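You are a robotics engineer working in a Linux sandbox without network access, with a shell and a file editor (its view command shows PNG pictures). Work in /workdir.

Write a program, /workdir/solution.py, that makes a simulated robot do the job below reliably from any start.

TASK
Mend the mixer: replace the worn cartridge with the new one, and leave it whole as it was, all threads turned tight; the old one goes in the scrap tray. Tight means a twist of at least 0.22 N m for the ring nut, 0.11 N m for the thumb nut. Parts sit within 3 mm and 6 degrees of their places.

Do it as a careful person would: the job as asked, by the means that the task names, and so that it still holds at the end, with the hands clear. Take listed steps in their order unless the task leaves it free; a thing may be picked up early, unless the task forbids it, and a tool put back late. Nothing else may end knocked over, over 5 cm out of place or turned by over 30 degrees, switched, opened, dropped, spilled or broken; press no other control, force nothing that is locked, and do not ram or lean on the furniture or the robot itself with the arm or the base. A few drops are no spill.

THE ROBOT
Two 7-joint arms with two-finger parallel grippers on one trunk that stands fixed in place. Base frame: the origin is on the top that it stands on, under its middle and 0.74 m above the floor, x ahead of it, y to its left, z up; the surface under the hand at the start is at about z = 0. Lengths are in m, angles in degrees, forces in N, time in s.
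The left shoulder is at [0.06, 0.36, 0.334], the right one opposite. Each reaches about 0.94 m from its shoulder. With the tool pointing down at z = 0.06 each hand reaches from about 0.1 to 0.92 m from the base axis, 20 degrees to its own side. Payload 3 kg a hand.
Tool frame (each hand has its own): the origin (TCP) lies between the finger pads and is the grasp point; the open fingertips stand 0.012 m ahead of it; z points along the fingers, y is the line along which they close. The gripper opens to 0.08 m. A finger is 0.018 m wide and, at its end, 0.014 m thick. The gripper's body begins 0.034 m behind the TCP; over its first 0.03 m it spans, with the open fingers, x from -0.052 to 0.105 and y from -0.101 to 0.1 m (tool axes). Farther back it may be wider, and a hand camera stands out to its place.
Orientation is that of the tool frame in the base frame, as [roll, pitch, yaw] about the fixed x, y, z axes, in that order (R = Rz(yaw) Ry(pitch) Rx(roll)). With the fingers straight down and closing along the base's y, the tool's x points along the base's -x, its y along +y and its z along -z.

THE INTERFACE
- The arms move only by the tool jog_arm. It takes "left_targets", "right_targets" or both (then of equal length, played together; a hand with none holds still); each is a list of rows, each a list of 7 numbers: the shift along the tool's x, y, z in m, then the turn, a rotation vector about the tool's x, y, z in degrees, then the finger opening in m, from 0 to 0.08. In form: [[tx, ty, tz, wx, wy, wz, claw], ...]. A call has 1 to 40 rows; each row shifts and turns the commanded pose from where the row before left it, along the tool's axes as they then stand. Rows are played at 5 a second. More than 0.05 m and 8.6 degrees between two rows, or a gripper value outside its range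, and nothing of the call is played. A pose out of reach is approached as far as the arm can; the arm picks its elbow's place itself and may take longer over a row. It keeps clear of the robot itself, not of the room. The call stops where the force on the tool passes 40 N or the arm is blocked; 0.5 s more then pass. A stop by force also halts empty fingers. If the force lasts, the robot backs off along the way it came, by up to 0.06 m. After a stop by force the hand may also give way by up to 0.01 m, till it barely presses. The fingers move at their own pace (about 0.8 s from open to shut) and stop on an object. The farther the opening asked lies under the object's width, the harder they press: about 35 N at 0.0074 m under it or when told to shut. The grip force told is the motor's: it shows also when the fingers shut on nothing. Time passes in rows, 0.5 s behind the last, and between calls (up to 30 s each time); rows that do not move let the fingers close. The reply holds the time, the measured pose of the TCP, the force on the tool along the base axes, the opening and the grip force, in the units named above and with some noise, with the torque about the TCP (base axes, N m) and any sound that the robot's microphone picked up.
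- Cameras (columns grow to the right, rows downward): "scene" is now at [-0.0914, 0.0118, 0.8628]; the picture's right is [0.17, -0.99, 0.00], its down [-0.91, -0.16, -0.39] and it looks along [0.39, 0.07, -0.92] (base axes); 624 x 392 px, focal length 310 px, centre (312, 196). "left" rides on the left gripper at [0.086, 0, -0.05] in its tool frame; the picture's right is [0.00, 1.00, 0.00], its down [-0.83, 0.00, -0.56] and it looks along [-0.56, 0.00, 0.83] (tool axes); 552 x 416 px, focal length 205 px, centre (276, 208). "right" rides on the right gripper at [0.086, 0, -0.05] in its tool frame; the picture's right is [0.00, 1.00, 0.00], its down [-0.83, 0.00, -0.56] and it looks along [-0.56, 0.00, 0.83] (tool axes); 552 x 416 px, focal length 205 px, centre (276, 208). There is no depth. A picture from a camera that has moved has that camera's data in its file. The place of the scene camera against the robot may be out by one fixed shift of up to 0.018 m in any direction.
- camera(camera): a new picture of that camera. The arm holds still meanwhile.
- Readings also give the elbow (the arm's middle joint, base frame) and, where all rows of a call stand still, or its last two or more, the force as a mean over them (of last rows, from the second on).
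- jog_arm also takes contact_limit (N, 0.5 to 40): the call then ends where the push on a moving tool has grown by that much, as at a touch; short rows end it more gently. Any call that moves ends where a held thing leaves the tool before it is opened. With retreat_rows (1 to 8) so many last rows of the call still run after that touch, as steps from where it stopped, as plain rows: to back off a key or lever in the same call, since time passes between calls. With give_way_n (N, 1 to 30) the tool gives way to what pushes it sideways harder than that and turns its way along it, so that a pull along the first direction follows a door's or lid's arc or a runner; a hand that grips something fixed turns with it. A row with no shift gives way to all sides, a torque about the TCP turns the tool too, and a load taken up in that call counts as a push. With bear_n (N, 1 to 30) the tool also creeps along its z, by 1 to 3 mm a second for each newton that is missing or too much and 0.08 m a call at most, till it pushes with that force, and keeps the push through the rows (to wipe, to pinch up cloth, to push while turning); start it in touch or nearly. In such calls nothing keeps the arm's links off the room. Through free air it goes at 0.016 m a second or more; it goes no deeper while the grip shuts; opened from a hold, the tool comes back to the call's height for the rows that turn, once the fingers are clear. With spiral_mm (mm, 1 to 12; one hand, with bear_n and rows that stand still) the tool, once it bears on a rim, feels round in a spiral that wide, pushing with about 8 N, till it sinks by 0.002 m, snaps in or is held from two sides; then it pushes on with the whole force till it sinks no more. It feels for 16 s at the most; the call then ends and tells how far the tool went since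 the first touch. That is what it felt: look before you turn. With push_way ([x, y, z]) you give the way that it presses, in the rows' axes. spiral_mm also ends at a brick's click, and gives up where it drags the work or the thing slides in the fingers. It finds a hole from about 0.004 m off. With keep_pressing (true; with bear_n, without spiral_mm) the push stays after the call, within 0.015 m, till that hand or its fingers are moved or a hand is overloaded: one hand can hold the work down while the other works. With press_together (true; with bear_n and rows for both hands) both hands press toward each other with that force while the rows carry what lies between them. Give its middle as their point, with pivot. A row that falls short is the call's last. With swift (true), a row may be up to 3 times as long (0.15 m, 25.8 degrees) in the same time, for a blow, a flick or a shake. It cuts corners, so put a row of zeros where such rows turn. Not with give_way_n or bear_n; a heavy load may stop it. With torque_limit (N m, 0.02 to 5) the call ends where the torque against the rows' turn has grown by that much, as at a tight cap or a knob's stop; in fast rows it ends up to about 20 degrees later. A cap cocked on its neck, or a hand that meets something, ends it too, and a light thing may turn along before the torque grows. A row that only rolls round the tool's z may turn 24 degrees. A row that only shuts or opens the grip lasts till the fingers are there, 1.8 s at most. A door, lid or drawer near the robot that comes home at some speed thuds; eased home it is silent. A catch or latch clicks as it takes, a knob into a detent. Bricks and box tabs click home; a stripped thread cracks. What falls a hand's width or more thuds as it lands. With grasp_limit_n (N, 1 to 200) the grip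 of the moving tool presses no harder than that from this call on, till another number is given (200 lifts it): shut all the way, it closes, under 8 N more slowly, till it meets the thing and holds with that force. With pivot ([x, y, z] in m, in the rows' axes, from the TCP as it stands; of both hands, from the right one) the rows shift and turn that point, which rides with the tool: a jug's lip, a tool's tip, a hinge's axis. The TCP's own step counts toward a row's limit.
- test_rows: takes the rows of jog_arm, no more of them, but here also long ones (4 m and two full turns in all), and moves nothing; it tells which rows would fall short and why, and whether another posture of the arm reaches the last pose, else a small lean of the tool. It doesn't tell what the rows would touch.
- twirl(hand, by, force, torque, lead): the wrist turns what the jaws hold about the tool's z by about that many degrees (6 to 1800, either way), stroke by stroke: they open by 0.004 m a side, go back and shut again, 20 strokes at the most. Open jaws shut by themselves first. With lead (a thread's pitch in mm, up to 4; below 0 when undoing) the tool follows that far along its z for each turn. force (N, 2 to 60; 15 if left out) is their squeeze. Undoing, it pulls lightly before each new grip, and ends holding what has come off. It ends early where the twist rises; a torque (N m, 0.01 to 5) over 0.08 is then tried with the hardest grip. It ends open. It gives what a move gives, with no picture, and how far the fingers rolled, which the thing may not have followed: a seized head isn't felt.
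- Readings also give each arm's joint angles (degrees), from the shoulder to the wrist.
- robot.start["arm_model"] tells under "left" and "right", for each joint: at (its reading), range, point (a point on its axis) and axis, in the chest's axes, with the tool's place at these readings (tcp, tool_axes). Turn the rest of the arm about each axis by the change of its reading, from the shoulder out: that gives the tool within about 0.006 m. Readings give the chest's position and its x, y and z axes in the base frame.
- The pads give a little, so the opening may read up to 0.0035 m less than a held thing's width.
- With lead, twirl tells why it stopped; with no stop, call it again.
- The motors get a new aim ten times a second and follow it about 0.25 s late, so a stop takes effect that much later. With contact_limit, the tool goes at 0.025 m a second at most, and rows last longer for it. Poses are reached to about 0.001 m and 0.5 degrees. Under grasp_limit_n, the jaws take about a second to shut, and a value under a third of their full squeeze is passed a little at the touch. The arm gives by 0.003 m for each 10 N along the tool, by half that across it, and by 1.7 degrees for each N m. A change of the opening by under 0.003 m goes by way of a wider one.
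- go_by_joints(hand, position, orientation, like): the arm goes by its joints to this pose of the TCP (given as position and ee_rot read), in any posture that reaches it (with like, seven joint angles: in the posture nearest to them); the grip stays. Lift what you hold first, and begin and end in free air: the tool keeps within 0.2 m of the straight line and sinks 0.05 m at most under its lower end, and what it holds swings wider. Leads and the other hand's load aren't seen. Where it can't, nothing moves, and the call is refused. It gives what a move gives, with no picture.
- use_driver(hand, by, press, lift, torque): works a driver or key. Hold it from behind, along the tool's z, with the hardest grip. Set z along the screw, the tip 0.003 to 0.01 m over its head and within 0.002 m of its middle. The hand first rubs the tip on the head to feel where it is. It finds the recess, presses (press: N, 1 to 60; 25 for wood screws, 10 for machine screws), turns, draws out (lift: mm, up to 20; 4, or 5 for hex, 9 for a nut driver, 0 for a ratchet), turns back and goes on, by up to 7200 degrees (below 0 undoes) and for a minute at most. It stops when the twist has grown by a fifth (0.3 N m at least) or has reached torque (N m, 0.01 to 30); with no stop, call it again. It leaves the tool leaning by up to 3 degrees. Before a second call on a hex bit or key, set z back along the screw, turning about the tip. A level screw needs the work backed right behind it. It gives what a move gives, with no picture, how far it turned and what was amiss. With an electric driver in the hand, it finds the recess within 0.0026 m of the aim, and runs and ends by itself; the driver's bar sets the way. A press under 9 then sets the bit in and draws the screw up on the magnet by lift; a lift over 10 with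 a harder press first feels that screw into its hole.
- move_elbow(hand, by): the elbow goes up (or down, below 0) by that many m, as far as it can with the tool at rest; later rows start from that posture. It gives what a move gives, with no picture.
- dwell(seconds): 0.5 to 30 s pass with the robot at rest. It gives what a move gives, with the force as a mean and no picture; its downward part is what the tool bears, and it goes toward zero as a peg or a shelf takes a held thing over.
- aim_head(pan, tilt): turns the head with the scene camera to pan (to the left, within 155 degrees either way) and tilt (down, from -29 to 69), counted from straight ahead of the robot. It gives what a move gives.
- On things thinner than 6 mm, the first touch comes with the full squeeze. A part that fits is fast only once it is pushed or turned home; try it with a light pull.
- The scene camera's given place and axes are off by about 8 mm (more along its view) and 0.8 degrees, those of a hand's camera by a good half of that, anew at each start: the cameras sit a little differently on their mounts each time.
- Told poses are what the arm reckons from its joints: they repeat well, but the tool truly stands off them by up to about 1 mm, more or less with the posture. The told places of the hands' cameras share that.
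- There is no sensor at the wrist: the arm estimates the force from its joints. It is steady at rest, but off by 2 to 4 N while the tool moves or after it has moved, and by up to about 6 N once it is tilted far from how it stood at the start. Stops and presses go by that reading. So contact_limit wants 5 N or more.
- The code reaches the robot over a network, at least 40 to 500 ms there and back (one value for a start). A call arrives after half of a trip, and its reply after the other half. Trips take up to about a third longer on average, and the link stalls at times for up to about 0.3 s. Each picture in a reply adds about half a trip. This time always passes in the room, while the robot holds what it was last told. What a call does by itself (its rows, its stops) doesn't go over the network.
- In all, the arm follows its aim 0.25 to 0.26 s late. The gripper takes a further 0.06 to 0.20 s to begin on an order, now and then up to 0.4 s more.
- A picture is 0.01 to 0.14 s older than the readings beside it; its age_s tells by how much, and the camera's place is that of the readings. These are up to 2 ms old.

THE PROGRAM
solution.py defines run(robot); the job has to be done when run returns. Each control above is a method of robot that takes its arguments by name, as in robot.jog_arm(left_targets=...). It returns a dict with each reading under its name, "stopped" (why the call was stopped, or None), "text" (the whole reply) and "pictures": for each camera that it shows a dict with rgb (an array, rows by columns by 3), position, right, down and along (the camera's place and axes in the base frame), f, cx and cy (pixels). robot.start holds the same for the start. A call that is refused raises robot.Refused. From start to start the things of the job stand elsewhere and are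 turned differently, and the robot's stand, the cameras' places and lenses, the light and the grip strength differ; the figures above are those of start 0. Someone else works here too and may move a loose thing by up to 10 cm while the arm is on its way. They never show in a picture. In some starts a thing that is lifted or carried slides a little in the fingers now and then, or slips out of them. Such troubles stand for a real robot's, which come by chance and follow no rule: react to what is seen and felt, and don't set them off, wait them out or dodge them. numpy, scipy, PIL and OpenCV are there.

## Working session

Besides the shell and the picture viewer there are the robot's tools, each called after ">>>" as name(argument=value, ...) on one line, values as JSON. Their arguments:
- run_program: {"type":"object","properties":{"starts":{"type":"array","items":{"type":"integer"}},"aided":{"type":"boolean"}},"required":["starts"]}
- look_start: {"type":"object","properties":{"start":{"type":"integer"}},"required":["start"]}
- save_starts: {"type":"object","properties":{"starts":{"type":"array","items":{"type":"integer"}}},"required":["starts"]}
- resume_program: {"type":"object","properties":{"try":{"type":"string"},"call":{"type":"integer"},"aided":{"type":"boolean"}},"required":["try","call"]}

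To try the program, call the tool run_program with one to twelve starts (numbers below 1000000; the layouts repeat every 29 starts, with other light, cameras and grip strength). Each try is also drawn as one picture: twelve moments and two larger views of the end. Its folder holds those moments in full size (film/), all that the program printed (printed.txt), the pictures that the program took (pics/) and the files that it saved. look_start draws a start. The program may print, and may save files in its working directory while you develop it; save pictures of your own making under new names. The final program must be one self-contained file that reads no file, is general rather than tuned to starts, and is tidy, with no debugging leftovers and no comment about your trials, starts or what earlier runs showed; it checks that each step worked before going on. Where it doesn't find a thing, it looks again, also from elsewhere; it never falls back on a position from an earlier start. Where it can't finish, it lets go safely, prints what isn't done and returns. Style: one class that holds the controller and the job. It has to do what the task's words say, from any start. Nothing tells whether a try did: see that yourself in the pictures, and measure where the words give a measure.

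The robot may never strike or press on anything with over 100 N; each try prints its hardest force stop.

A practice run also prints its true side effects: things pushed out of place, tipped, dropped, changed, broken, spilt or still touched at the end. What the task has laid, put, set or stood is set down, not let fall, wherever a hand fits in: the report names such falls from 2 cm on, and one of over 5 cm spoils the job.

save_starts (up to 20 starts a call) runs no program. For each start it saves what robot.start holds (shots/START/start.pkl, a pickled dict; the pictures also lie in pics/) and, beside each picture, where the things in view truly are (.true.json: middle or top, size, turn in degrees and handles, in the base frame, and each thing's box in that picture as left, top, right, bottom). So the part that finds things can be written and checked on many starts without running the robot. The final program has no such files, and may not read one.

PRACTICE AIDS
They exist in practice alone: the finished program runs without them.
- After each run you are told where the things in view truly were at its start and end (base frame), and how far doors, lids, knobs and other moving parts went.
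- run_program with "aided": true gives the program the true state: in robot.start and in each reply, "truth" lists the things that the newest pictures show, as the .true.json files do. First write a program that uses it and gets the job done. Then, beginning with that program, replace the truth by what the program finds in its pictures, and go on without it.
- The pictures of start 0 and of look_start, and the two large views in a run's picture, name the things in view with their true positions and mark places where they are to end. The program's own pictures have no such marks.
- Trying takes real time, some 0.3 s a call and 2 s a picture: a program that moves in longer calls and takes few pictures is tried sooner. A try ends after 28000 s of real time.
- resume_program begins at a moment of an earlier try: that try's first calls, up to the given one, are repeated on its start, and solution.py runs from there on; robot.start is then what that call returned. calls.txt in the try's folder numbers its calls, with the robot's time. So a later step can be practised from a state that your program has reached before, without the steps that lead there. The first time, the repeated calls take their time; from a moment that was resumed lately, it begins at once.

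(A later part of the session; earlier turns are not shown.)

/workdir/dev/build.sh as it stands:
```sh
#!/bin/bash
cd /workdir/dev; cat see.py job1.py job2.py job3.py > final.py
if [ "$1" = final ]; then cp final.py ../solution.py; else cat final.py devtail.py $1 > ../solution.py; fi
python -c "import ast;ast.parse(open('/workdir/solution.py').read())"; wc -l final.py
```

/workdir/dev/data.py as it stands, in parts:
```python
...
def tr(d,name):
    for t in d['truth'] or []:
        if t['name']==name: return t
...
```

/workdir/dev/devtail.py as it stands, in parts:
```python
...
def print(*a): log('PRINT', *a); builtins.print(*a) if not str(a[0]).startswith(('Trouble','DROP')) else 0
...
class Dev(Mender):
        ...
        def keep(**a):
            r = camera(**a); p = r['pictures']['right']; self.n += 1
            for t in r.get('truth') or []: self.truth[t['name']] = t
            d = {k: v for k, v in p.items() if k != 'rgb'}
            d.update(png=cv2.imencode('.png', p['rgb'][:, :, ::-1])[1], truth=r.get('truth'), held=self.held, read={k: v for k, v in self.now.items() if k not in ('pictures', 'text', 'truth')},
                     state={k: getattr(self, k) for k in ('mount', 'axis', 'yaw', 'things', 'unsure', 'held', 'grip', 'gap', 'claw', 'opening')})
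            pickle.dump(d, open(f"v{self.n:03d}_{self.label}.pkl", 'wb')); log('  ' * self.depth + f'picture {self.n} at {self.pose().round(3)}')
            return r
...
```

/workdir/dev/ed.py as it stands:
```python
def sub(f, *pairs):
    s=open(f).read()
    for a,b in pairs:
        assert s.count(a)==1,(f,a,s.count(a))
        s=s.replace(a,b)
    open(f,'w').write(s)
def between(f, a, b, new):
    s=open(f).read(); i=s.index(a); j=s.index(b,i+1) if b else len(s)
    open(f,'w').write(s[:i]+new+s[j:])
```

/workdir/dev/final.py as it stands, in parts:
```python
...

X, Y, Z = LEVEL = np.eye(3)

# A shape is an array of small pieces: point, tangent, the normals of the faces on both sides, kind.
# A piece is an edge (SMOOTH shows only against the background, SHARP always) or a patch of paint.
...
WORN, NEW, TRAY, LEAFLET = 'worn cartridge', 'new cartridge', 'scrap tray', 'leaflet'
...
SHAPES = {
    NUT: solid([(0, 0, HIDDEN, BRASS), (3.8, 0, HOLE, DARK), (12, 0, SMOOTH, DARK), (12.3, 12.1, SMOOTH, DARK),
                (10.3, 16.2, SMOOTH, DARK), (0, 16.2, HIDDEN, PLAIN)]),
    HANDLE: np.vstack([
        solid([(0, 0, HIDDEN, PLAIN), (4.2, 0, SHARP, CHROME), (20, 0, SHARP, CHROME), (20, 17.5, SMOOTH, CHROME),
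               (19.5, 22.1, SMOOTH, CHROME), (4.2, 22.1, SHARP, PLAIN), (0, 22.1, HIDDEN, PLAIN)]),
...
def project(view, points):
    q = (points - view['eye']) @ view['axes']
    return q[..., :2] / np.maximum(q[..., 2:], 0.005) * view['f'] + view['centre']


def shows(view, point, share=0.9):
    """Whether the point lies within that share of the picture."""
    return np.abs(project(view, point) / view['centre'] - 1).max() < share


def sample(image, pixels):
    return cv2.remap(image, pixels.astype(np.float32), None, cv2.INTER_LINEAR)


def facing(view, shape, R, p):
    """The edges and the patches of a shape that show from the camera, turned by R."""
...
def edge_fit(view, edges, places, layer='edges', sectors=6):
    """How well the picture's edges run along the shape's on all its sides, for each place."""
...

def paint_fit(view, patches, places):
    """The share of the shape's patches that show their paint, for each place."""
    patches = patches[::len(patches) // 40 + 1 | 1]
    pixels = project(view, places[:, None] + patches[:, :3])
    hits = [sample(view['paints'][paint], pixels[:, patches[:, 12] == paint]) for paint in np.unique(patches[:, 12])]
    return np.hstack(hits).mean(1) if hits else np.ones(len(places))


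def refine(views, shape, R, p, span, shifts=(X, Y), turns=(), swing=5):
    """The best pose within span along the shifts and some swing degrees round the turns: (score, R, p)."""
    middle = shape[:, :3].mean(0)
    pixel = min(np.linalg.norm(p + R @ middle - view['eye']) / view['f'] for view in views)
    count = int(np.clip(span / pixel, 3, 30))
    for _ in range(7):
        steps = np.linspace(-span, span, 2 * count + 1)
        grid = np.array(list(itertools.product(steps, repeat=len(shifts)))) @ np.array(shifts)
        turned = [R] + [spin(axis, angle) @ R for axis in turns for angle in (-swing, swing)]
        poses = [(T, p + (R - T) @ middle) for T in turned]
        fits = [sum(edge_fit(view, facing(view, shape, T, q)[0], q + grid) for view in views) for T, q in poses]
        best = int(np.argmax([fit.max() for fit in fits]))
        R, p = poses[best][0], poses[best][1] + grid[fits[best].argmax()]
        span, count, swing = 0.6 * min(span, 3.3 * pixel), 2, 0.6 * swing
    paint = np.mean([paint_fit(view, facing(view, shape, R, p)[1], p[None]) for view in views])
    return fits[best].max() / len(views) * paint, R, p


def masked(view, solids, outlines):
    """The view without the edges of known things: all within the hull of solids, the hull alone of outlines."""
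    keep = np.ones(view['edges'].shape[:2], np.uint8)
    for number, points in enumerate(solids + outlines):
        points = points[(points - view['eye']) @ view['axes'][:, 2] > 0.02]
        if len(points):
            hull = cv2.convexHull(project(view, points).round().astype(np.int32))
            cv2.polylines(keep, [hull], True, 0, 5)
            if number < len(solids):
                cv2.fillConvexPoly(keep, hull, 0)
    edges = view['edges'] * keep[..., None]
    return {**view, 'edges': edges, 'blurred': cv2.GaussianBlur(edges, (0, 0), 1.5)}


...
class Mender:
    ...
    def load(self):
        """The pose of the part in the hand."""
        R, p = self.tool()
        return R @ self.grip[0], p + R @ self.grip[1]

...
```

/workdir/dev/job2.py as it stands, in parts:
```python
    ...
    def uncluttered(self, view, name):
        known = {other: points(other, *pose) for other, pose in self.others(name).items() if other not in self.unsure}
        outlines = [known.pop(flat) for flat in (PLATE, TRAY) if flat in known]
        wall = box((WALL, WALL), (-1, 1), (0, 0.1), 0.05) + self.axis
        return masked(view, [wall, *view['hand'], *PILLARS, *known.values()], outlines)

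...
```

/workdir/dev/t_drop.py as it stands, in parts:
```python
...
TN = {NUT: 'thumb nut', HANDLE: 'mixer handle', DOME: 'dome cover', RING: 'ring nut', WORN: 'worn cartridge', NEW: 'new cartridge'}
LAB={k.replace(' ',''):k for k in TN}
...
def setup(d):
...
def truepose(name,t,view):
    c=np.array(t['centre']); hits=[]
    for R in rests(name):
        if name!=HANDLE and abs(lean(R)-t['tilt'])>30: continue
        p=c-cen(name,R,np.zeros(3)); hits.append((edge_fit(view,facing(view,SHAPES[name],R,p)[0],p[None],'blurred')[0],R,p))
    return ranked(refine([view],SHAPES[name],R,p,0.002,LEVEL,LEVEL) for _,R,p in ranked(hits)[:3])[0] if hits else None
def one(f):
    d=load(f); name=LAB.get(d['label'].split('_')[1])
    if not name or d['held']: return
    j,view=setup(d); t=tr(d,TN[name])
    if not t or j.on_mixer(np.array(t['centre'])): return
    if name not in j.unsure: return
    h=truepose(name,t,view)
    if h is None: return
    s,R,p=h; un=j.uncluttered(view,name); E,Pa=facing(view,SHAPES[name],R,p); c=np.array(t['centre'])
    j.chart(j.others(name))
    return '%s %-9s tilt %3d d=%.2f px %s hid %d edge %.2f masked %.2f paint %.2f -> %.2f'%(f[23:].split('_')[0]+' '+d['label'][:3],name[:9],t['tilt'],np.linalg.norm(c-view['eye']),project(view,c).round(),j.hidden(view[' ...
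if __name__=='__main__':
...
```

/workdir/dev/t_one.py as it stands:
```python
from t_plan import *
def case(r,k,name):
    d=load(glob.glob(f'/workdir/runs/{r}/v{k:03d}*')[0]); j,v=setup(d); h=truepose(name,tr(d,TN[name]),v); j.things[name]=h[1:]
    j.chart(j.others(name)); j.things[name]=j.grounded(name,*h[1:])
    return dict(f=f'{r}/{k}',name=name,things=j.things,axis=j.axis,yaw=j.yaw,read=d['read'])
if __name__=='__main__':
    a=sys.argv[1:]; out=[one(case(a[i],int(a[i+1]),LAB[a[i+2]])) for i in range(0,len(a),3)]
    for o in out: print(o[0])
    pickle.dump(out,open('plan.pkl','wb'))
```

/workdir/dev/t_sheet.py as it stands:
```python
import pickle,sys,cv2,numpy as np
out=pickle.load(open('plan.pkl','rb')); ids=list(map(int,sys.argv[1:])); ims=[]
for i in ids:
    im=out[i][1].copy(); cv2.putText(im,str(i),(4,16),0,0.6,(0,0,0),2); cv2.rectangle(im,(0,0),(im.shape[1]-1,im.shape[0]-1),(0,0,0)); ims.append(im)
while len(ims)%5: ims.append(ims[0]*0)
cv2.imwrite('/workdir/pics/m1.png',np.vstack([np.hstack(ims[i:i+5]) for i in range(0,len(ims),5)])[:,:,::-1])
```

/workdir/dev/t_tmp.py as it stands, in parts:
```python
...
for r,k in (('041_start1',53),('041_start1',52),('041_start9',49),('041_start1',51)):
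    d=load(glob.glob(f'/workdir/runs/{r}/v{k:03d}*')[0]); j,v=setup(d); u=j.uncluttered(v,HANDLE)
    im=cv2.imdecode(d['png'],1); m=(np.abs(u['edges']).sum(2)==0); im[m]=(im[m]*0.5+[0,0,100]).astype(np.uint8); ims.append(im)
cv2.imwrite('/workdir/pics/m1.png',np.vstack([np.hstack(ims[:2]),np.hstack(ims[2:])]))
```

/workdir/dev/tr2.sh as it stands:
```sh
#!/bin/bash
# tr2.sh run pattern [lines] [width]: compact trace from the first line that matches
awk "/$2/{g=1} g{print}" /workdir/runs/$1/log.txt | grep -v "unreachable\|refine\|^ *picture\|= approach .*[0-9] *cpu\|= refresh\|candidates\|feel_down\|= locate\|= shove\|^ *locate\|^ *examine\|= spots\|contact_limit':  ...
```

```bash
cd /workdir/dev; awk '/^DROP thumb/{g=1} g{print}' ../runs/043_start42/log.txt | grep "picture\|candid\|examine" | sed 's/  */ /g; s/<function \([a-z]*\)[^>]*>/\1/; s/cpu.*//' | head -14 | cut -c1-200; echo; ./tr2.sh 043_start53 "^DROP worn" 22 150; awk '/^DROP worn/{g=1} g{print}' ../runs/043_start53/log.txt | grep "picture\|candid\|examine" | sed 's/  */ /g; s/<function \([a-z]*\)[^>]*>/\1/; s/cpu.*//' | head -24 | cut -c1-200; echo; ./tr2.sh 043_start57 "^DROP new" 24 170; awk '/^DROP new/{g=1} g{print}' ../runs/043_start57/log.txt | grep "^ *picture" | head -4
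```

```text
 picture 47 at [ 0.349 0.184 0.224 0. -0.1 ]
 = candidates thumb nut view [0.349 0.184 0.0179] 0.1600 -> [13: (0.32 lean 90 [0.3607 0.15 0.012 ]) (0.32 lean 0 [ 0.355 0.1477 -0. ])] 
 examine thumb nut lean 90 [0.3607 0.15 0.012 ] t=938.4
 picture 48 at [ 0.353 0.149 0.194 0. -0.1 ]
 = candidates thumb nut view [0.3529 0.1488 0.012 ] 0.0300 rests -> [12: (0.35 lean 90 [0.3604 0.1512 0.012 ]) (0.34 lean 90 [0.3604 0.1514 0.012 ])] 
 = candidates thumb nut view [0.3529 0.1488 0.012 ] 0.0300 leanings -> [12: (0.42 lean 70 [0.3525 0.1551 0.0109]) (0.42 lean 70 [0.3525 0.155 0.0109])] 
 picture 49 at [ 0.353 0.149 0.16 119.599 0.1 ]
 = candidates thumb nut view [0.3529 0.1488 0.012 ] 0.0300 rests -> [12: (0.40 lean 90 [0.3609 0.1558 0.012 ]) (0.38 lean 90 [0.3603 0.156 0.012 ])] 
 = candidates thumb nut view [0.3529 0.1488 0.012 ] 0.0300 leanings -> [12: (0.39 lean 20 [0.363 0.1479 0.0038]) (0.37 lean 70 [0.3551 0.1493 0.0109])] 
 picture 50 at [ 0.352 0.148 0.194 239.901 -0.1 ]
 = candidates thumb nut view [0.3529 0.1488 0.012 ] 0.0300 rests -> [12: (0.32 lean 90 [0.3473 0.144 0.012 ]) (0.31 lean 90 [0.3471 0.1443 0.012 ])] 
 = candidates thumb nut view [0.3529 0.1488 0.012 ] 0.0300 leanings -> [12: (0.32 lean 20 [0.3528 0.1456 0.0038]) (0.31 lean 20 [0.3503 0.1482 0.0038])] 
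 = examine -> False ERR [-2.3 0.8 -1. ] tilt 100/90 
 picture 51 at [ 0.35 0.184 0.26 179.9 0.1 ]

DROP worn cartridge row 1 of 15
PRINT DROP worn cartridge
 > dwell {'seconds': 2} t=464.7 [ 0.3289 -0.0482 0.1571 -0.2002 -0.1 ] F=[0.5, -0.5, -0.5] gap=0.0 
PRINT Trouble: the worn cartridge slipped out of the fingers.
remove worn cartridge t=465.9
 = examine -> False ERR [-149.1 96. 115.7] tilt 90/9 
 = examine -> False ERR [-153.7 103.6 123.6] tilt 90/5 
PRINT Trouble: the worn cartridge is nowhere to be seen.
remove worn cartridge t=735.2
 = examine -> False ERR [-153.5 102.4 129.5] tilt 90/5 
 = examine -> False ERR [1.6 0.3 0.1] tilt 90/90 
PRINT Trouble: the worn cartridge is nowhere to be seen.
remove worn cartridge t=978.9
 = examine -> False ERR [-153. 104.9 120.6] tilt 90/2 
 = examine -> False ERR [ 1.2 -0.1 0.1] tilt 90/90 
PRINT Trouble: the worn cartridge is nowhere to be seen.
remove worn cartridge t=1246.5
 = examine -> False ERR [1. 0.1 0.1] tilt 90/90 
 = examine -> False ERR [-152.9 104.4 120.1] tilt 90/5 
PRINT Trouble: the worn cartridge is nowhere to be seen.
remove worn cartridge t=1522.7
 = examine -> False ERR [-157.3 102.6 121.9] tilt 90/5 
 picture 22 at [ 0.329 -0.048 0.22 -0.2 -0.1 ]
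 = candidates worn cartridge view [ 0.3289 -0.0482 0.0465] 0.1600 -> [13: (0.09 lean 2 [0.3185 0.0253 0.0942]) (0.06 lean 90 [ 0.4716 -0.0593 0.0121])] 
 picture 23 at [ 0.329 -0.048 0.26 180.1 -0.2 ]
 = candidates worn cartridge view [ 0.3289 -0.0482 0.0465] 0.2400 -> [13: (0.15 lean 9 [0.3228 0.0333 0.0888]) (0.03 lean 90 [0.2861 0.0081 0.0121])] 
 examine worn cartridge lean 9 [0.3228 0.0333 0.0888] t=479.0
 picture 24 at [ 0.325 0.029 0.21 180.1 0.1 ]
 = candidates worn cartridge view [0.3256 0.0284 0.1249] 0.0300 rests -> [6: (0.07 lean 6 [0.3242 0.0321 0.1042]) (0.00 lean 90 [0.2768 0.0281 0.0121])] 
 = candidates worn cartridge view [0.3256 0.0284 0.1249] 0.0300 leanings -> [13: (0.07 lean 6 [0.3242 0.0321 0.1042]) (0.01 lean 70 [ 0.2613 -0.0003 0.0234])] 
 picture 25 at [ 0.325 0.028 0.21 -30.1 -0.2 ]
 = candidates worn cartridge view [0.3256 0.0284 0.1249] 0.0300 rests -> [13: (0.12 lean 8 [0.3205 0.03 0.0918]) (0.01 lean 90 [0.296 0.0598 0.0121])] 
 = candidates worn cartridge view [0.3256 0.0284 0.1249] 0.0300 leanings -> [13: (0.12 lean 8 [0.3205 0.03 0.0918]) (0.01 lean 70 [0.3296 0.0614 0.0234])] 
 picture 26 at [ 0.325 0.028 0.21 89.9 0. ]
 = candidates worn cartridge view [0.3256 0.0284 0.1249] 0.0300 rests -> [13: (0.09 lean 5 [0.3217 0.0226 0.094 ]) (0.03 lean 90 [0.2885 0.0145 0.0121])] 
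 = candidates worn cartridge view [0.3256 0.0284 0.1249] 0.0300 leanings -> [13: (0.09 lean 5 [0.3217 0.0226 0.094 ]) (0.03 lean 110 [0.3788 0.0528 0.0415])] 
 = examine -> False ERR [-149.1 96. 115.7] tilt 90/9 
 picture 27 at [ 0.38 0.1 0.3 -0.1 0. ]
 = candidates worn cartridge view [0.38 0.1 0.02] 0.2200 -> [13: (0.23 lean 5 [0.3203 0.0322 0.0964]) (0.09 lean 90 [ 0.4676 -0.0277 0.0121])] 
 examine worn cartridge lean 5 [0.3203 0.0322 0.0964] t=505.8
 picture 28 at [ 0.321 0.036 0.21 -0.1 0. ]
 = candidates worn cartridge view [0.3213 0.0354 0.1328] 0.0300 rests -> [13: (0.11 lean 6 [0.32 0.0312 0.0922]) (0.01 lean 90 [0.2988 0.0639 0.0257])] 
 = candidates worn cartridge view [0.3213 0.0354 0.1328] 0.0300 leanings -> [13: (0.11 lean 6 [0.32 0.0312 0.0922]) (0.01 lean 70 [0.3006 0.0557 0.0234])] 
 picture 29 at [ 0.321 0.036 0.21 119.9 0.1 ]
 = candidates worn cartridge view [0.3213 0.0354 0.1328] 0.0300 rests -> [13: (0.11 lean 6 [0.3248 0.0288 0.0932]) (0.04 lean 90 [0.2857 0.012 0.0121])] 
 = candidates worn cartridge view [0.3213 0.0354 0.1328] 0.0300 leanings -> [13: (0.11 lean 6 [0.3248 0.0288 0.0932]) (0.03 lean 70 [0.2837 0.0144 0.0111])] 

DROP new cartridge row 3 of 11
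PRINT DROP new cartridge
 > dwell {'seconds': 2} t=567.1 [ 0.3925 0.1346 0.211 -4.2 0. ] F=[2.6, -1.3, 0.8] gap=0.0 
PRINT Trouble: the new cartridge slipped out of the fingers.
install new cartridge t=568.3
 = examine -> True ERR [-1. 0.4 -0.9] tilt 90/91 
 pick new cartridge False t=582.2
 = grips new cartridge False -> [0: ] 
 = approach [0: ] 0.0450 -> None 
 shove new cartridge t=585.4
 = pushes new cartridge -> [0: ] 
 = approach [0: ] 0.0500 -> None 
PRINT Trouble: the new cartridge lies out of reach.
install new cartridge t=588.8
 = examine -> True ERR [-0.2 1. 0.6] tilt 90/88 
 pick new cartridge False t=600.6
 = grips new cartridge False -> [0: ] 
 = approach [0: ] 0.0450 -> None 
 shove new cartridge t=604.0
 = pushes new cartridge -> [0: ] 
 = approach [0: ] 0.0500 -> None 
PRINT Trouble: the new cartridge lies out of reach.
install new cartridge t=607.4
 = examine -> False ERR [-78.4 64.5 116.8] tilt 90/8 
    picture 28 at [ 0.392  0.135  0.22  -0.1    0.   ]
      picture 29 at [ 0.448  0.108  0.118 -0.1    0.   ]
      picture 30 at [  0.448   0.109   0.216 120.      0.1  ]
    picture 31 at [  0.448   0.109   0.22  120.      0.1  ]
```

```bash
cd /workdir/dev; cat > crops.py <<'E'
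# crops.py run name pic pic ... : crops round the true place
from t_drop import *
r,name=sys.argv[1],LAB[sys.argv[2]]; ims=[]
ks=list(map(int,sys.argv[3:]))
for k in ks:
    d=load(glob.glob(f'/workdir/runs/{r}/v{k:03d}*')[0]); j,v=setup(d); t=tr(d,TN[name]); im=d['rgb'][:,:,::-1].copy()
    if not t: continue
    u=j.uncluttered(v,name); c=project(v,np.array(t['centre'])); 
    s,R,p=truepose(name,t,v); E,Pa=facing(v,SHAPES[name],R,p)
    print(k,'d %.2f'%np.linalg.norm(p-v['eye']),'edge %.2f masked %.2f paint %.2f'%(edge_fit(v,E,p[None])[0],edge_fit(u,E,p[None])[0],paint_fit(v,Pa,p[None])[0]))
    cut=lambda a: cv2.resize(cv2.getRectSubPix(a,(100,100),tuple(map(float,c))),(300,300),interpolation=cv2.INTER_CUBIC)
    m=im.copy(); m[np.abs(u['edges']).sum(2)==0]//=3
    pa=np.max([v['paints'][q] for q in np.unique(Pa[:,12])],0)
    ims.append(np.vstack([cut(im),cut(np.dstack([(pa*255).astype(np.uint8)]*2+[np.uint8(np.abs(u['edges']).sum(2)==0)*160]))]))
cv2.imwrite('/workdir/pics/m1.png',np.hstack(ims))
E
python crops.py 043_start42 thumbnut 47 48 49 50; cp ../pics/m1.png ../pics/m2.png; grep -n -B12 "examine -> False ERR \[1.6" ../runs/043_start53/log.txt | grep "picture\|candid" | sed 's/  */ /g; s/<function \([a-z]*\)[^>]*>/\1/; s/cpu.*//' | cut -c1-200
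```

```text
47 d 0.29 edge 0.72 masked 0.42 paint 0.89
48 d 0.25 edge 0.64 masked 0.41 paint 0.86
49 d 0.22 edge 0.63 masked 0.50 paint 0.98
50 d 0.25 edge 0.61 masked 0.41 paint 0.83
312- picture 66 at [ 0.476 -0.065 0.131 -0.198 0.3 ]
313- = candidates worn cartridge view [ 0.4761 -0.065 0.0121] 0.0300 rests -> [12: (0.10 lean 90 [ 0.4648 -0.0289 0.0121]) (0.08 lean 90 [ 0.4728 -0.0231 0.0121])] 
314- = candidates worn cartridge view [ 0.4761 -0.065 0.0121] 0.0300 leanings -> [12: (0.06 lean 70 [ 0.4646 -0.033 0.0111]) (0.06 lean 110 [ 0.4577 -0.0436 0.0292])] 
316- picture 67 at [ 0.476 -0.065 0.232 120.1 -0. ]
317- = candidates worn cartridge view [ 0.4761 -0.065 0.0121] 0.0300 rests -> [12: (0.07 lean 0 [ 0.4702 -0.0451 0. ]) (0.06 lean 90 [ 0.4633 -0.0239 0.0121])] 
318- = candidates worn cartridge view [ 0.4761 -0.065 0.0121] 0.0300 leanings -> [12: (0.08 lean 70 [ 0.47 -0.0259 0.0111]) (0.08 lean 110 [ 0.4659 -0.0307 0.0292])] 
320- picture 68 at [ 0.476 -0.065 0.228 210.2 0. ]
321- = candidates worn cartridge view [ 0.4761 -0.065 0.0121] 0.0300 rests -> [12: (0.11 lean 90 [ 0.4592 -0.0311 0.0121]) (0.09 lean 90 [ 0.4613 -0.0287 0.0121])] 
322- = candidates worn cartridge view [ 0.4761 -0.065 0.0121] 0.0300 leanings -> [12: (0.13 lean 110 [ 0.4671 -0.0306 0.031 ]) (0.11 lean 110 [ 0.4667 -0.0309 0.0292])] 
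```

View /workdir/pics/m2.png

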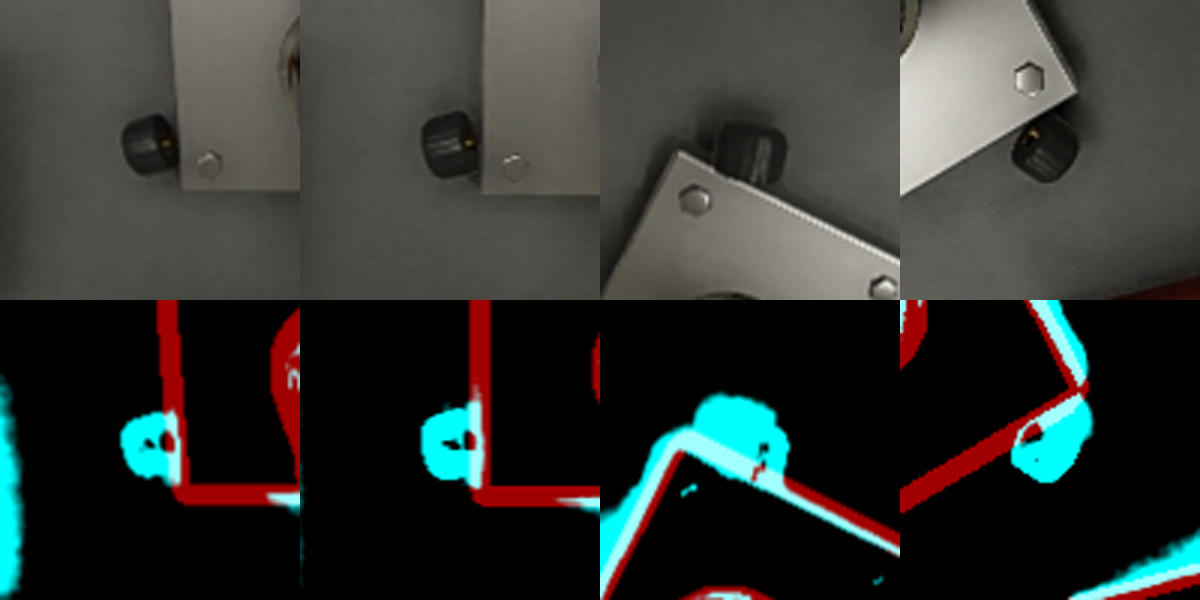

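```bash
cd /workdir/dev; python crops.py 043_start53 worncartridge 22 66 67 68; cp ../pics/m1.png ../pics/m2.png; python t_one.py 043_start57 29 newcartridge 043_start53 66 worncartridge 043_start42 49 thumbnut && python t_sheet.py 0 1 2;  python - <<'E'
import cv2,numpy as np
a=cv2.imread('/workdir/pics/m1.png')[:, :1200]; b=cv2.imread('/workdir/pics/m2.png')
cv2.imwrite('/workdir/pics/m1.png',np.vstack([a,b]))
E
```

```text
22 d 0.34 edge 0.36 masked 0.07 paint 0.85
66 d 0.19 edge 0.48 masked 0.13 paint 0.84
67 d 0.30 edge 0.30 masked 0.14 paint 0.69
68 d 0.28 edge 0.35 masked 0.22 paint 0.73
043_start57/29     new ca lean  91 at [0.45 0.11] rel [ 0.08 -0.07] PUSHES 0 [] 0.1s
043_start53/66     worn c lean  93 at [ 0.48 -0.06] rel [ 0.15 -0.09] PUSHES 22 (array([  0.03,   0.  , -15.  ]), array([-0.025, -0.093])) 0.1s
043_start42/49     thumb  lean 101 at [0.35 0.15] rel [ 0.03 -0.08] PUSHES 10 (array([  0.03,  90.  , -15.  ]), array([ 0.054, -0.014])) 0.0s
```

View /workdir/pics/m1.png

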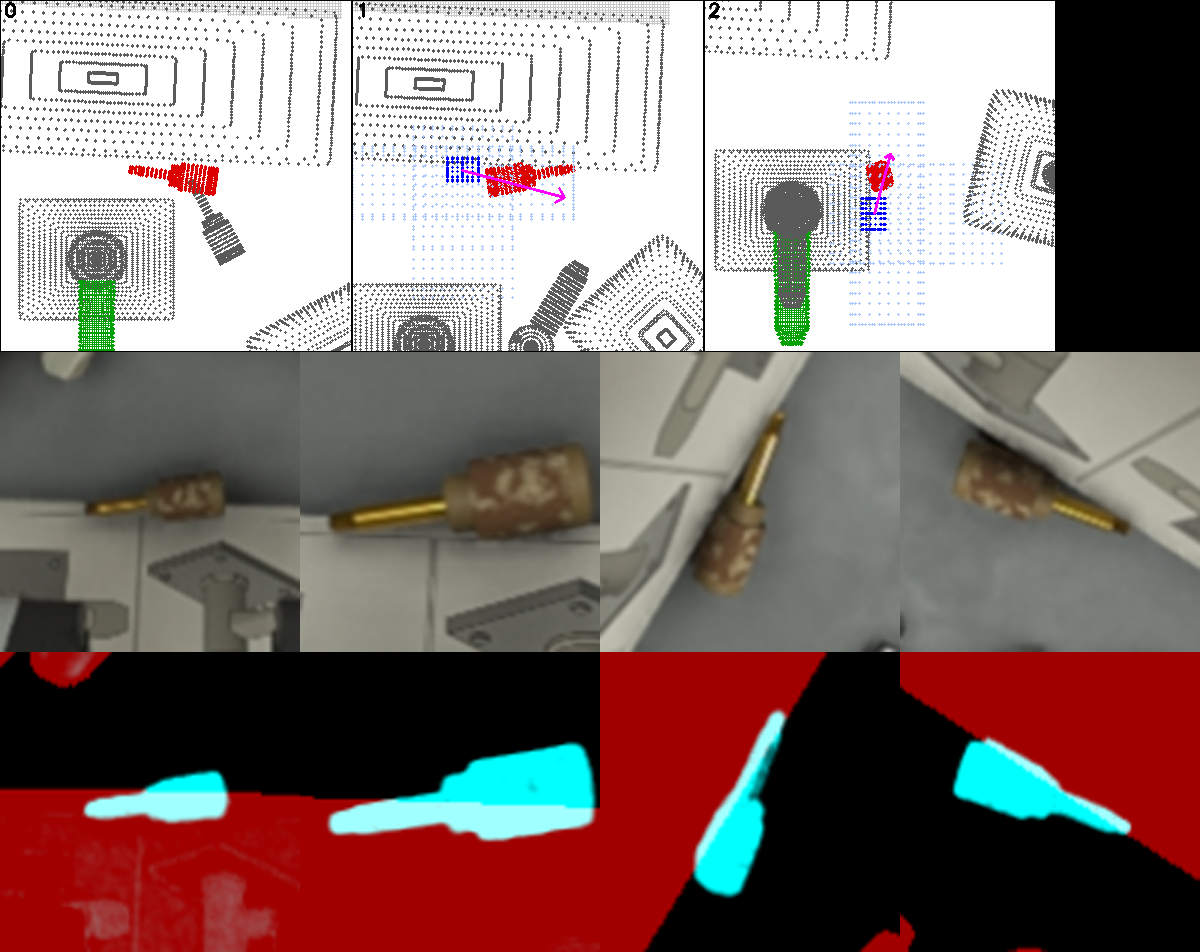

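```bash
cd /workdir/dev; awk '/^DROP worn/{g=1} g{print} /^DROP new/{exit}' ../runs/043_start57/log.txt | grep -v "approach\|unreach" | sed 's/  */ /g; s/<function \([a-z]*\)[^>]*>/\1/; s/cpu.*//' | cut -c1-200 | head -50; cat t_cand.py | head -30
```

```text
DROP worn cartridge row 1 of 17
PRINT DROP worn cartridge
 > dwell {'seconds': 2} t=516.8 [ 0.3392 0.1049 0.1747 -0.4 -0. ] F=[0.9, -0.3, 2.4] gap=0.0 
PRINT Trouble: the worn cartridge slipped out of the fingers.
remove worn cartridge t=518.0
 locate worn cartridge t=518.0
 picture 23 at [ 0.34 0.106 0.22 -0.4 -0. ]
 = candidates worn cartridge view [0.3392 0.1049 0.0465] 0.1600 -> [13: (0.16 lean 90 [0.3724 0.0579 0.0121]) (0.14 lean 90 [0.3732 0.0571 0.0121])] 
 examine worn cartridge lean 90 [0.3724 0.0579 0.0121] t=521.7
 picture 24 at [ 0.405 0.074 0.121 -0.3 0.1 ]
 = candidates worn cartridge view [0.4049 0.0746 0.0121] 0.0300 rests -> [12: (0.26 lean 90 [0.3725 0.0574 0.0121]) (0.09 lean 90 [0.4056 0.0755 0.0121])] 
 = candidates worn cartridge view [0.4049 0.0746 0.0121] 0.0300 leanings -> [12: (0.16 lean 110 [0.3705 0.0609 0.0292]) (0.16 lean 110 [0.3705 0.0608 0.0292])] 
 picture 25 at [ 0.405 0.075 0.136 120. 0.1 ]
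 = candidates worn cartridge view [0.4049 0.0746 0.0121] 0.0300 rests -> [12: (0.18 lean 90 [0.373 0.0573 0.0121]) (0.17 lean 90 [0.3728 0.0578 0.0121])] 
 = candidates worn cartridge view [0.4049 0.0746 0.0121] 0.0300 leanings -> [12: (0.14 lean 70 [0.3715 0.057 0.0111]) (0.12 lean 110 [0.3806 0.0512 0.0292])] 
 = examine -> True ERR [-0.7 -0.1 -0.8] tilt 90/90 
 = locate -> None ERR [-0.7 -0.1 -0.8] tilt 90/90 
 = remove -> None 
install new cartridge t=533.8
 locate new cartridge t=533.8
 picture 26 at [ 0.422 0.073 0.22 120. 0.1 ]
 refine (0.21 lean 0 [ 0.4258 0.0672 -0. ]) moved [ 3.7 -6. 0. ] turn -0.0
 = recheck new cartridge view -> True ERR [-0.2 0.2 -0.7] tilt 0/0 
 = refresh view -> False 
 = locate -> None ERR [-0.2 0.2 -0.7] tilt 0/0 
 pick new cartridge False t=538.7
 = grips new cartridge False -> [102: [5: [ 0.4258 0.0672 0.056 -10. 0. ] 0.0300] [5: [ 0.4258 0.0672 0.056 -20. 0. ] 0.0300]] 
 picture 27 at [ 0.426 0.067 0.114 -10. 0. ]
 refine (0.31 lean 0 [ 0.4246 0.0669 -0. ]) moved [-1.3 -0.3 0. ] turn -0.0
 = recheck new cartridge view 1 -> True ERR [-1.4 -0.1 -0.7] tilt 0/0 
 > jog_arm {'contact_limit': 8} t=556.4 [ 0.4244 0.0671 0.0556 -10.0005 -0.1 ] F=[1.9, -0.3, 1.9] gap=0.03 
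 = feel_down 0.0560 8 -> -0.0004 
 = pick -> True 
 put_on new cartridge t=561.8
DROP new cartridge row 3 of 11
from t_drop import *
def one(a):
    f,name=a; d=load(f); j,v=setup(d); t=tr(d,TN[name])
    if not t: return f[14:]+' not in view'
    c=np.array(t['centre']); H=j.candidates(name,v,middle(name,*j.things[name]),0.16)
    return f[14:34]+' true %s tilt %d hid %d | '%(c,t['tilt'],j.hidden(v['eye'],c))+' '.join('%.2f(l%.0f,%.0fmm)'%(j.worth(name,h),lean(h[1]),1000*np.linalg.norm(cen(name,*h[1:])-c)) for h in H[:5])
if __name__=='__main__':
    A=[]
    for r,name in (('039_start5',DOME),('039_start5',HANDLE),('039_start0',HANDLE),('039_start15',HANDLE)):
        s=open(f'/workdir/runs/{r}/log.txt').read(); s=s[s.index('TRIAL '+name):]; s=s[s.index('DROP'):]
        import re
        ks=[int(k) for k in re.findall(r'picture (\d+)',s)[:14]]
        A+=[(f,name) for k in ks for f in glob.glob(f'/workdir/runs/{r}/v{k:03d}_locate*')][:3]
    with Pool(2) as P:
        for x in P.map(one,A,1): print(x)
```

```bash
cd /workdir/dev; ./tr2.sh 043_start57 "^DROP new" 90 170 | tail -64
```

```text
DROP new cartridge row 3 of 11
PRINT DROP new cartridge
 > dwell {'seconds': 2} t=567.1 [ 0.3925 0.1346 0.211 -4.2 0. ] F=[2.6, -1.3, 0.8] gap=0.0 
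PRINT Trouble: the new cartridge slipped out of the fingers.
install new cartridge t=568.3
 = examine -> True ERR [-1. 0.4 -0.9] tilt 90/91 
 pick new cartridge False t=582.2
 = grips new cartridge False -> [0: ] 
 = approach [0: ] 0.0450 -> None 
 shove new cartridge t=585.4
 = pushes new cartridge -> [0: ] 
 = approach [0: ] 0.0500 -> None 
PRINT Trouble: the new cartridge lies out of reach.
install new cartridge t=588.8
 = examine -> True ERR [-0.2 1. 0.6] tilt 90/88 
 pick new cartridge False t=600.6
 = grips new cartridge False -> [0: ] 
 = approach [0: ] 0.0450 -> None 
 shove new cartridge t=604.0
 = pushes new cartridge -> [0: ] 
 = approach [0: ] 0.0500 -> None 
PRINT Trouble: the new cartridge lies out of reach.
install new cartridge t=607.4
 = examine -> False ERR [-78.4 64.5 116.8] tilt 90/8 
 = examine -> True ERR [ -52.4 -100.1 -1. ] tilt 90/92 
 pick new cartridge False t=643.9
 = grips new cartridge False -> [127: [5: [ 0.3687 0.0021 0.0189 17.4342 0. ] 0.0464] [5: [ 0.4231 0.0192 0.0175 17.4342 0. ] 0.0293]] 
 > jog_arm {'contact_limit': 8} t=658.6 [ 0.3684 0.0022 0.0188 17.5 0. ] F=[2.0, -0.1, 2.6] gap=0.046 
 = pick -> False 
 set_down t=662.6
 > jog_arm {'contact_limit': 5} t=674.7 [ 0.4199 -0.3302 0.0193 -89.9005 0.1 ] F=[3.5, -0.2, 1.4] gap=0.0239 TRUE rel [ 29.1 441.2 -6.3] tilt 90 yaw -7.0 stopped in row 1
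 = examine -> False ERR [-75. 69.1 126.7] tilt 90/2 
 = examine -> True ERR [-1.1 0.9 -0.9] tilt 90/91 
 = set_down -> None 
 pick new cartridge True t=798.5
 = grips new cartridge True -> [0: ] 
 = approach [0: ] 0.0450 -> None 
 shove new cartridge t=801.9
 = pushes new cartridge -> [0: ] 
 = approach [0: ] 0.0500 -> None 
PRINT Trouble: the new cartridge lies out of reach.
install new cartridge t=805.0
 = examine -> True ERR [-1.2 1. -1.4] tilt 90/94 
 pick new cartridge False t=827.9
 = grips new cartridge False -> [0: ] 
 = approach [0: ] 0.0450 -> None 
 shove new cartridge t=831.0
 = pushes new cartridge -> [0: ] 
 = approach [0: ] 0.0500 -> None 
PRINT Trouble: the new cartridge lies out of reach.
install new cartridge t=834.3
 = examine -> False ERR [-81.7 63.8 120.9] tilt 90/10 
 = examine -> False ERR [ -28.5 -469.8 -0.9] tilt 90/90 
PRINT Trouble: the new cartridge is nowhere to be seen.
PRINT Giving up: 6 attempts failed. Not done: fit the new cartridge; fit the ring nut; fit the dome cover; fit the handle; fit the thumb nut; leave the worn cartridge in 
withdraw t=1074.1
 = withdraw -> None 
PRINT t 1089.0 pictures 90 lowest elbow (0.3919, -0.2158, -0.524) 
```

```bash
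cd /workdir/dev; cat t_exam.py; cat data.py
```

```text
from t_drop import *
import re, time
def episodes(run):
    out=[]
    for f in sorted(glob.glob(f'/workdir/runs/{run}/log.txt')):
        cur=None; seen=[]
        for l in open(f):
            m=re.match(r' *examine (.*?) lean',l)
            if m: cur=[m.group(1),[]]
            m=re.match(r' *picture (\d+)',l)
            if m and cur: cur[1].append(glob.glob(f'{os.path.dirname(f)}/v{int(m.group(1)):03d}_*')[0])
            if cur and '= examine' in l:
                key=(cur[0],np.array(re.search(r'ERR \[(.*?)\]',l).group(1).split(),float) if 'ERR' in l else np.zeros(3))
                if len(cur[1])>1 and cur[0] in TN and sum(k[0]==key[0] and np.linalg.norm(k[1]-key[1])<15 for k in seen)<(3 if np.linalg.norm(key[1])<15 else 1): out.append((*cur,'True' in l)); seen.append(key)
                cur=None
    return out
def one(e):
    name,fs,old=e; ds=[load(f) for f in fs]; j,_=setup(ds[0]); views=[setup(d)[1] for d in ds]; t=[tr(d,TN[name]) for d in ds if tr(d,TN[name])]
    R,p=j.things[name]; c0=cen(name,R,p); pos=bool(t) and np.linalg.norm(c0-t[0]['centre'])<0.035
    it=iter(views+[None]); best=[]
    def look_at(*a):
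        v=next(it)
        if v is None: raise StopIteration
        j.chart(j.others(name)); return v
    j.look_at=look_at; r0=F.refine
    def ref(vs,*a,**k):
        r=r0(vs,*a,**k)
        if len(vs)>1: best.append(r)
        return r
    F.refine=ref; w=j.worth; j.worth=lambda n,h: w(n,h) if sys._getframe(1).f_code.co_name=='promise' else 0
    t0=time.time()
    try: j.examine(name,R,p)
    except StopIteration: pass
    F.refine=r0
    s,R,p=ranked(best)[0] if best else (0,R,p)
    return dict(name=name,f=fs[0][14:].split('_exam')[0],pos=pos,old=old,score=s,worth=w(name,(s,R,p)),lean=lean(R),tilt=t[0]['tilt'] if t else -1,err=(cen(name,R,p)-t[0]['centre'])*1000 if t else np.zeros(3),at=cen(name,R,p),n=len(views),cpu=time.time()-t0)
if __name__=='__main__':
    E=episodes(sys.argv[1]); print(len(E))
    with Pool(2) as P: out=P.map(one,E,1)
    pickle.dump(out,open('/workdir/dev/exam.pkl','wb'))
import pickle, glob, cv2, numpy as np, os
np.set_printoptions(precision=4, suppress=True, linewidth=200)
def load(f):
    d=pickle.load(open(f,'rb')); d['rgb']=cv2.imdecode(d['png'],1)[:,:,::-1].copy(); d['file']=f
    d['label']=os.path.basename(f)[5:-4]
    return d
def tr(d,name):
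    for t in d['truth'] or []:
        if t['name']==name: return t
def files(pat,run='02[23]_*'): return sorted(glob.glob(f'/workdir/runs/{run}/v*_{pat}.pkl'))
def sheet(imgs,cols,out='/workdir/pics/m1.png',scale=1,labels=None):
    h=max(i.shape[0] for i in imgs); w=max(i.shape[1] for i in imgs)
    rows=(len(imgs)+cols-1)//cols; S=np.zeros((rows*h,cols*w,3),np.uint8)
    for k,i in enumerate(imgs):
        if i.ndim==2: i=np.dstack([i]*3)
        S[k//cols*h:k//cols*h+i.shape[0],k%cols*w:k%cols*w+i.shape[1]]=i
    if scale!=1: S=cv2.resize(S,None,fx=scale,fy=scale,interpolation=cv2.INTER_CUBIC if scale>1 else cv2.INTER_AREA)
    if labels:
        for k,l in enumerate(labels): cv2.putText(S,str(l),(int(k%cols*w*scale)+2,int(k//cols*h*scale)+11),0,0.4,(255,255,0),1)
    cv2.imwrite(out,S[:,:,::-1])
def proj(d,P):
    q=np.asarray(P,float)-d['position']; z=q@d['along']
    return np.stack([d['cx']+d['f']*(q@d['right'])/z,d['cy']+d['f']*(q@d['down'])/z],-1)
def crop(d,P,w,h=None):
    h=h or w; u,v=proj(d,P)
    return cv2.getRectSubPix(d['rgb'],(w,h),(float(round(u)),float(round(v))))[::-1,::-1].copy()
```

```bash
cd /workdir/dev; cp final.py bak/final_043.py; python - <<'E'
from ed import *
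between('see.py','def paint_fit','def refine','''def paint_fit(view, patches, places):
    """The share of the shape's patches that show their paint, for each place; none of its main paints may be missing."""
    patches = patches[::len(patches) // 40 + 1 | 1]
    pixels = project(view, places[:, None] + patches[:, :3])
    hits = [sample(view['paints'][paint], pixels[:, patches[:, 12] == paint]) for paint in np.unique(patches[:, 12])]
    if not hits:
        return np.ones(len(places))
    return np.min([np.hstack(hits).mean(1)] + [5 * hit.mean(1) for hit in hits if hit.shape[1] > len(patches) / 4], 0)


''')
sub('see.py',("    edges = view['edges'] * keep[..., None]\n","    edges = view['edges'] * np.where(keep, 1, DAMP).astype(np.float32)[..., None]\n"),("X, Y, Z = LEVEL = np.eye(3)\n","X, Y, Z = LEVEL = np.eye(3)\nDAMP = float(__import__('os').environ.get('DAMP', 0))\n"))
E
./build.sh; cat > t_tmp.py <<'E'
from t_drop import *
import importlib.util
sp=importlib.util.spec_from_file_location('old','bak/final_043.py'); O=importlib.util.module_from_spec(sp); sp.loader.exec_module(O)
def one(f):
    d=load(f); j,v=setup(d); out=[]
    for name in TN:
        t=tr(d,TN[name])
        if not t or LAB.get(d['label'].split('_')[1])!=name: continue
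        c=np.array(t['centre'])
        if not shows(v,c): continue
        s,R,p=truepose(name,t,v); Pa=facing(v,SHAPES[name],R,p)[1]
        o=[name,d['label'].split('_')[0],O.paint_fit(v,Pa,p[None])[0],paint_fit(v,Pa,p[None])[0],f[14:30]]
        if name in (NEW,WORN):
            other=WORN if name==NEW else NEW; Pb=facing(v,SHAPES[other],R,p)[1]; o+=[O.paint_fit(v,Pb,p[None])[0],paint_fit(v,Pb,p[None])[0]]
        out.append(o)
    return out
fs=[f for f in sorted(glob.glob('/workdir/runs/04[23]_*/v*.pkl')) if 'survey' not in f and int(os.path.basename(f)[1:4])<60]
with Pool(2) as P: out=sum(P.map(one,fs,8),[])
import collections; G=collections.defaultdict(list)
for o in out: G[o[0],o[1]].append(o)
for k,L in sorted(G.items()):
    a=np.array([[o[2],o[3],*(o[5:] or (0,0))] for o in L])
    print(k,len(L),'old min %.2f new min %.2f changed %d'%(a[:,0].min(),a[:,1].min(),(a[:,1]<a[:,0]-0.01).sum()),'cross old max %.2f new max %.2f med %.2f'%(a[:,2].max(),a[:,3].max(),np.median(a[:,3])) if k[0] in (NEW,WORN) else '')
E
time python t_tmp.py
```

```text
1243 final.py
('dome cover', 'examine') 10 old min 0.97 new min 0.97 changed 0 
('dome cover', 'locate') 21 old min 0.97 new min 0.97 changed 0 
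('dome cover', 'pick') 19 old min 0.99 new min 0.99 changed 0 
('dome cover', 'puton') 16 old min 0.86 new min 0.86 changed 0 
('dome cover', 'seated') 16 old min 0.90 new min 0.90 changed 0 
('dome cover', 'setdown') 37 old min 0.81 new min 0.81 changed 0 
('handle', 'examine') 18 old min 0.86 new min 0.86 changed 0 
('handle', 'locate') 25 old min 0.91 new min 0.91 changed 0 
('handle', 'pick') 17 old min 0.95 new min 0.95 changed 0 
('handle', 'puton') 16 old min 0.91 new min 0.91 changed 0 
('handle', 'seated') 16 old min 0.93 new min 0.93 changed 0 
('handle', 'setdown') 32 old min 0.88 new min 0.88 changed 0 
('new cartridge', 'examine') 18 old min 0.50 new min 0.50 changed 0 cross old max 0.40 new max 0.04 med 0.00
('new cartridge', 'locate') 34 old min 0.25 new min 0.00 changed 2 cross old max 0.34 new max 0.21 med 0.00
('new cartridge', 'pick') 18 old min 0.63 new min 0.63 changed 0 cross old max 0.39 new max 0.35 med 0.00
('new cartridge', 'puton') 16 old min 0.74 new min 0.74 changed 0 cross old max 0.34 new max 0.08 med 0.00
('new cartridge', 'seated') 16 old min 0.53 new min 0.53 changed 0 cross old max 0.38 new max 0.38 med 0.16
('ring nut', 'examine') 10 old min 0.65 new min 0.65 changed 0 
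('ring nut', 'locate') 21 old min 0.62 new min 0.62 changed 0 
('ring nut', 'pick') 17 old min 0.76 new min 0.76 changed 0 
('ring nut', 'puton') 16 old min 0.83 new min 0.83 changed 0 
('ring nut', 'seated') 16 old min 0.67 new min 0.67 changed 0 
('ring nut', 'setdown') 35 old min 0.70 new min 0.70 changed 0 
('thumb nut', 'examine') 13 old min 0.44 new min 0.44 changed 0 
('thumb nut', 'locate') 27 old min 0.56 new min 0.56 changed 0 
('thumb nut', 'pick') 16 old min 0.99 new min 0.99 changed 0 
('thumb nut', 'puton') 15 old min 0.94 new min 0.94 changed 0 
('thumb nut', 'seated') 15 old min 0.92 new min 0.92 changed 0 
('thumb nut', 'setdown') 30 old min 0.53 new min 0.53 changed 0 
('worn cartridge', 'examine') 14 old min 0.59 new min 0.59 changed 0 cross old max 0.51 new max 0.00 med 0.00
('worn cartridge', 'locate') 34 old min 0.07 new min 0.02 changed 2 cross old max 0.55 new max 0.00 med 0.00
('worn cartridge', 'setdown') 30 old min 0.72 new min 0.72 changed 0 cross old max 0.53 new max 0.00 med 0.00
real	1m59.509s
user	3m32.736s
sys	0m19.184s
```

```bash
cd /workdir/dev; (for D in 0 0.5; do DAMP=$D python t_exam.py '04[013]_*'; cp exam.pkl exam_$D.pkl; done) > exam.log 2>&1; cat exam.log
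```

```text
Still running in the background as job /tmp/bash_jobs.1000/06a878331a42 (pid 12034).
```

```bash
cd /workdir/dev; cat exam.log; ls -la exam*.pkl
```

```text
253
253
-rw-r--r-- 1 agent agent 81838 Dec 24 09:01 exam.pkl
-rw-r--r-- 1 agent agent 81838 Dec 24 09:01 exam_0.pkl
```

```bash
cd /workdir/dev; while [ ! -f exam_0.5.pkl ]; do sleep 5; done; python - <<'E'
import pickle,numpy as np
np.set_printoptions(precision=2,suppress=True,linewidth=200)
A,B=(pickle.load(open(f'exam_{d}.pkl','rb')) for d in ('0','0.5'))
for name in sorted({a['name'] for a in A}):
    for lab,L in (('0  ',A),('0.5',B)):
        P=np.sort([a['worth'] for a in L if a['name']==name and np.linalg.norm(a['err'])<12 and a['tilt']>=0]); N=np.sort([a['worth'] for a in L if a['name']==name and not(np.linalg.norm(a['err'])<12 and a['tilt']>=0)])[::-1]
        print('%-15s'%name,lab,'pos',len(P),P[:8],'neg',len(N),N[:8])
for a,b in zip(A,B):
    good=np.linalg.norm(b['err'])<12 and b['tilt']>=0
    if (good and b['worth']<1.05) or (not good and b['worth']>0.92): print(b['name'],b['f'],'pos' if good else 'NEG','%.2f -> %.2f'%(a['worth'],b['worth']),b['at'],b['err'].round(),'lean %.0f/%d'%(b['lean'],b['tilt']))
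E
```

```text
dome cover      0   pos 11 [1.11 1.12 1.13 1.3  1.41 1.52 1.55 1.56] neg 65 [1.06 1.05 0.95 0.93 0.93 0.93 0.91 0.87]
dome cover      0.5 pos 11 [1.11 1.18 1.18 1.41 1.42 1.52 1.55 1.56] neg 65 [1.06 0.99 0.99 0.97 0.94 0.93 0.93 0.93]
handle          0   pos 30 [1.12 1.19 1.2  1.21 1.21 1.22 1.23 1.24] neg 40 [1.08 1.03 1.02 0.95 0.94 0.93 0.91 0.85]
handle          0.5 pos 30 [1.19 1.19 1.2  1.21 1.23 1.23 1.26 1.3 ] neg 40 [1.08 1.07 1.03 1.   0.98 0.94 0.91 0.89]
new cartridge   0   pos 29 [0.91 1.23 1.24 1.25 1.27 1.63 1.73 1.75] neg 4 [0. 0. 0. 0.]
new cartridge   0.5 pos 29 [1.25 1.34 1.63 1.66 1.67 1.69 1.73 1.75] neg 4 [0. 0. 0. 0.]
ring nut        0   pos 7 [1.17 1.38 1.44 1.74 1.91 1.93 2.04] neg 0 []
ring nut        0.5 pos 7 [1.33 1.38 1.44 1.74 1.91 1.93 2.04] neg 0 []
thumb nut       0   pos 11 [0.93 0.94 1.   1.23 1.33 1.44 1.49 1.51] neg 20 [0.72 0.69 0.66 0.62 0.62 0.6  0.58 0.57]
thumb nut       0.5 pos 11 [1.12 1.17 1.18 1.23 1.33 1.44 1.49 1.51] neg 20 [0.72 0.69 0.68 0.62 0.61 0.58 0.57 0.56]
worn cartridge  0   pos 33 [0.47 0.62 0.66 1.12 1.42 1.46 1.47 1.56] neg 3 [0.52 0.47 0.36]
worn cartridge  0.5 pos 33 [1.17 1.18 1.22 1.29 1.43 1.46 1.56 1.65] neg 3 [0.52 0.47 0.36]
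handle 040_start0/v084 NEG 0.95 -> 1.00 [0.52 0.23 0.01] [ 72. 304.  -7.] lean 93/90
handle 040_start0/v095 NEG 1.08 -> 1.08 [0.57 0.24 0.01] [127. 318.  -9.] lean 81/90
handle 040_start0/v104 NEG 1.03 -> 1.07 [0.57 0.23 0.01] [123. 308. -11.] lean 92/90
handle 040_start0/v112 NEG 1.02 -> 1.03 [ 0.35 -0.13  0.01] [-95. -53.  -4.] lean 64/90
handle 040_start0/v119 NEG 0.94 -> 0.94 [ 0.61 -0.19  0.01] [ 164. -114.  -10.] lean 73/90
handle 040_start0/v164 NEG 0.93 -> 0.98 [ 0.34 -0.12  0.01] [-104.  -43.   -7.] lean 79/90
dome cover 040_start3/v088 NEG 0.93 -> 0.94 [0.37 0.19 0.03] [-364.  360.    9.] lean 70/90
dome cover 040_start3/v122 NEG 0.93 -> 0.93 [ 0.44 -0.49  0.02] [-288. -315.   -3.] lean 81/90
dome cover 040_start3/v148 NEG 0.95 -> 0.97 [ 0.47 -0.49  0.02] [-262. -321.    0.] lean 69/90
dome cover 040_start3/v308 NEG 1.06 -> 1.06 [ 0.34 -0.56  0.03] [-388. -393.   11.] lean 74/90
dome cover 040_start3/v316 NEG 0.85 -> 0.93 [ 0.21 -0.51  0.02] [-519. -342.   -2.] lean 26/90
dome cover 040_start3/v411 NEG 0.93 -> 0.93 [ 0.31 -0.53  0.02] [-423. -362.   -2.] lean 118/90
dome cover 040_start3/v432 NEG 1.05 -> 0.99 [0.37 0.18 0.02] [-363.  351.   -6.] lean 86/90
dome cover 041_start1/v104 NEG 0.87 -> 0.99 [ 0.51 -0.05  0.03] [141. 155.  -2.] lean 77/116
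dome cover 041_start1/v107 NEG 0.91 -> 0.93 [ 0.45 -0.03  0.02] [ 85. 178.  -7.] lean 82/116
```

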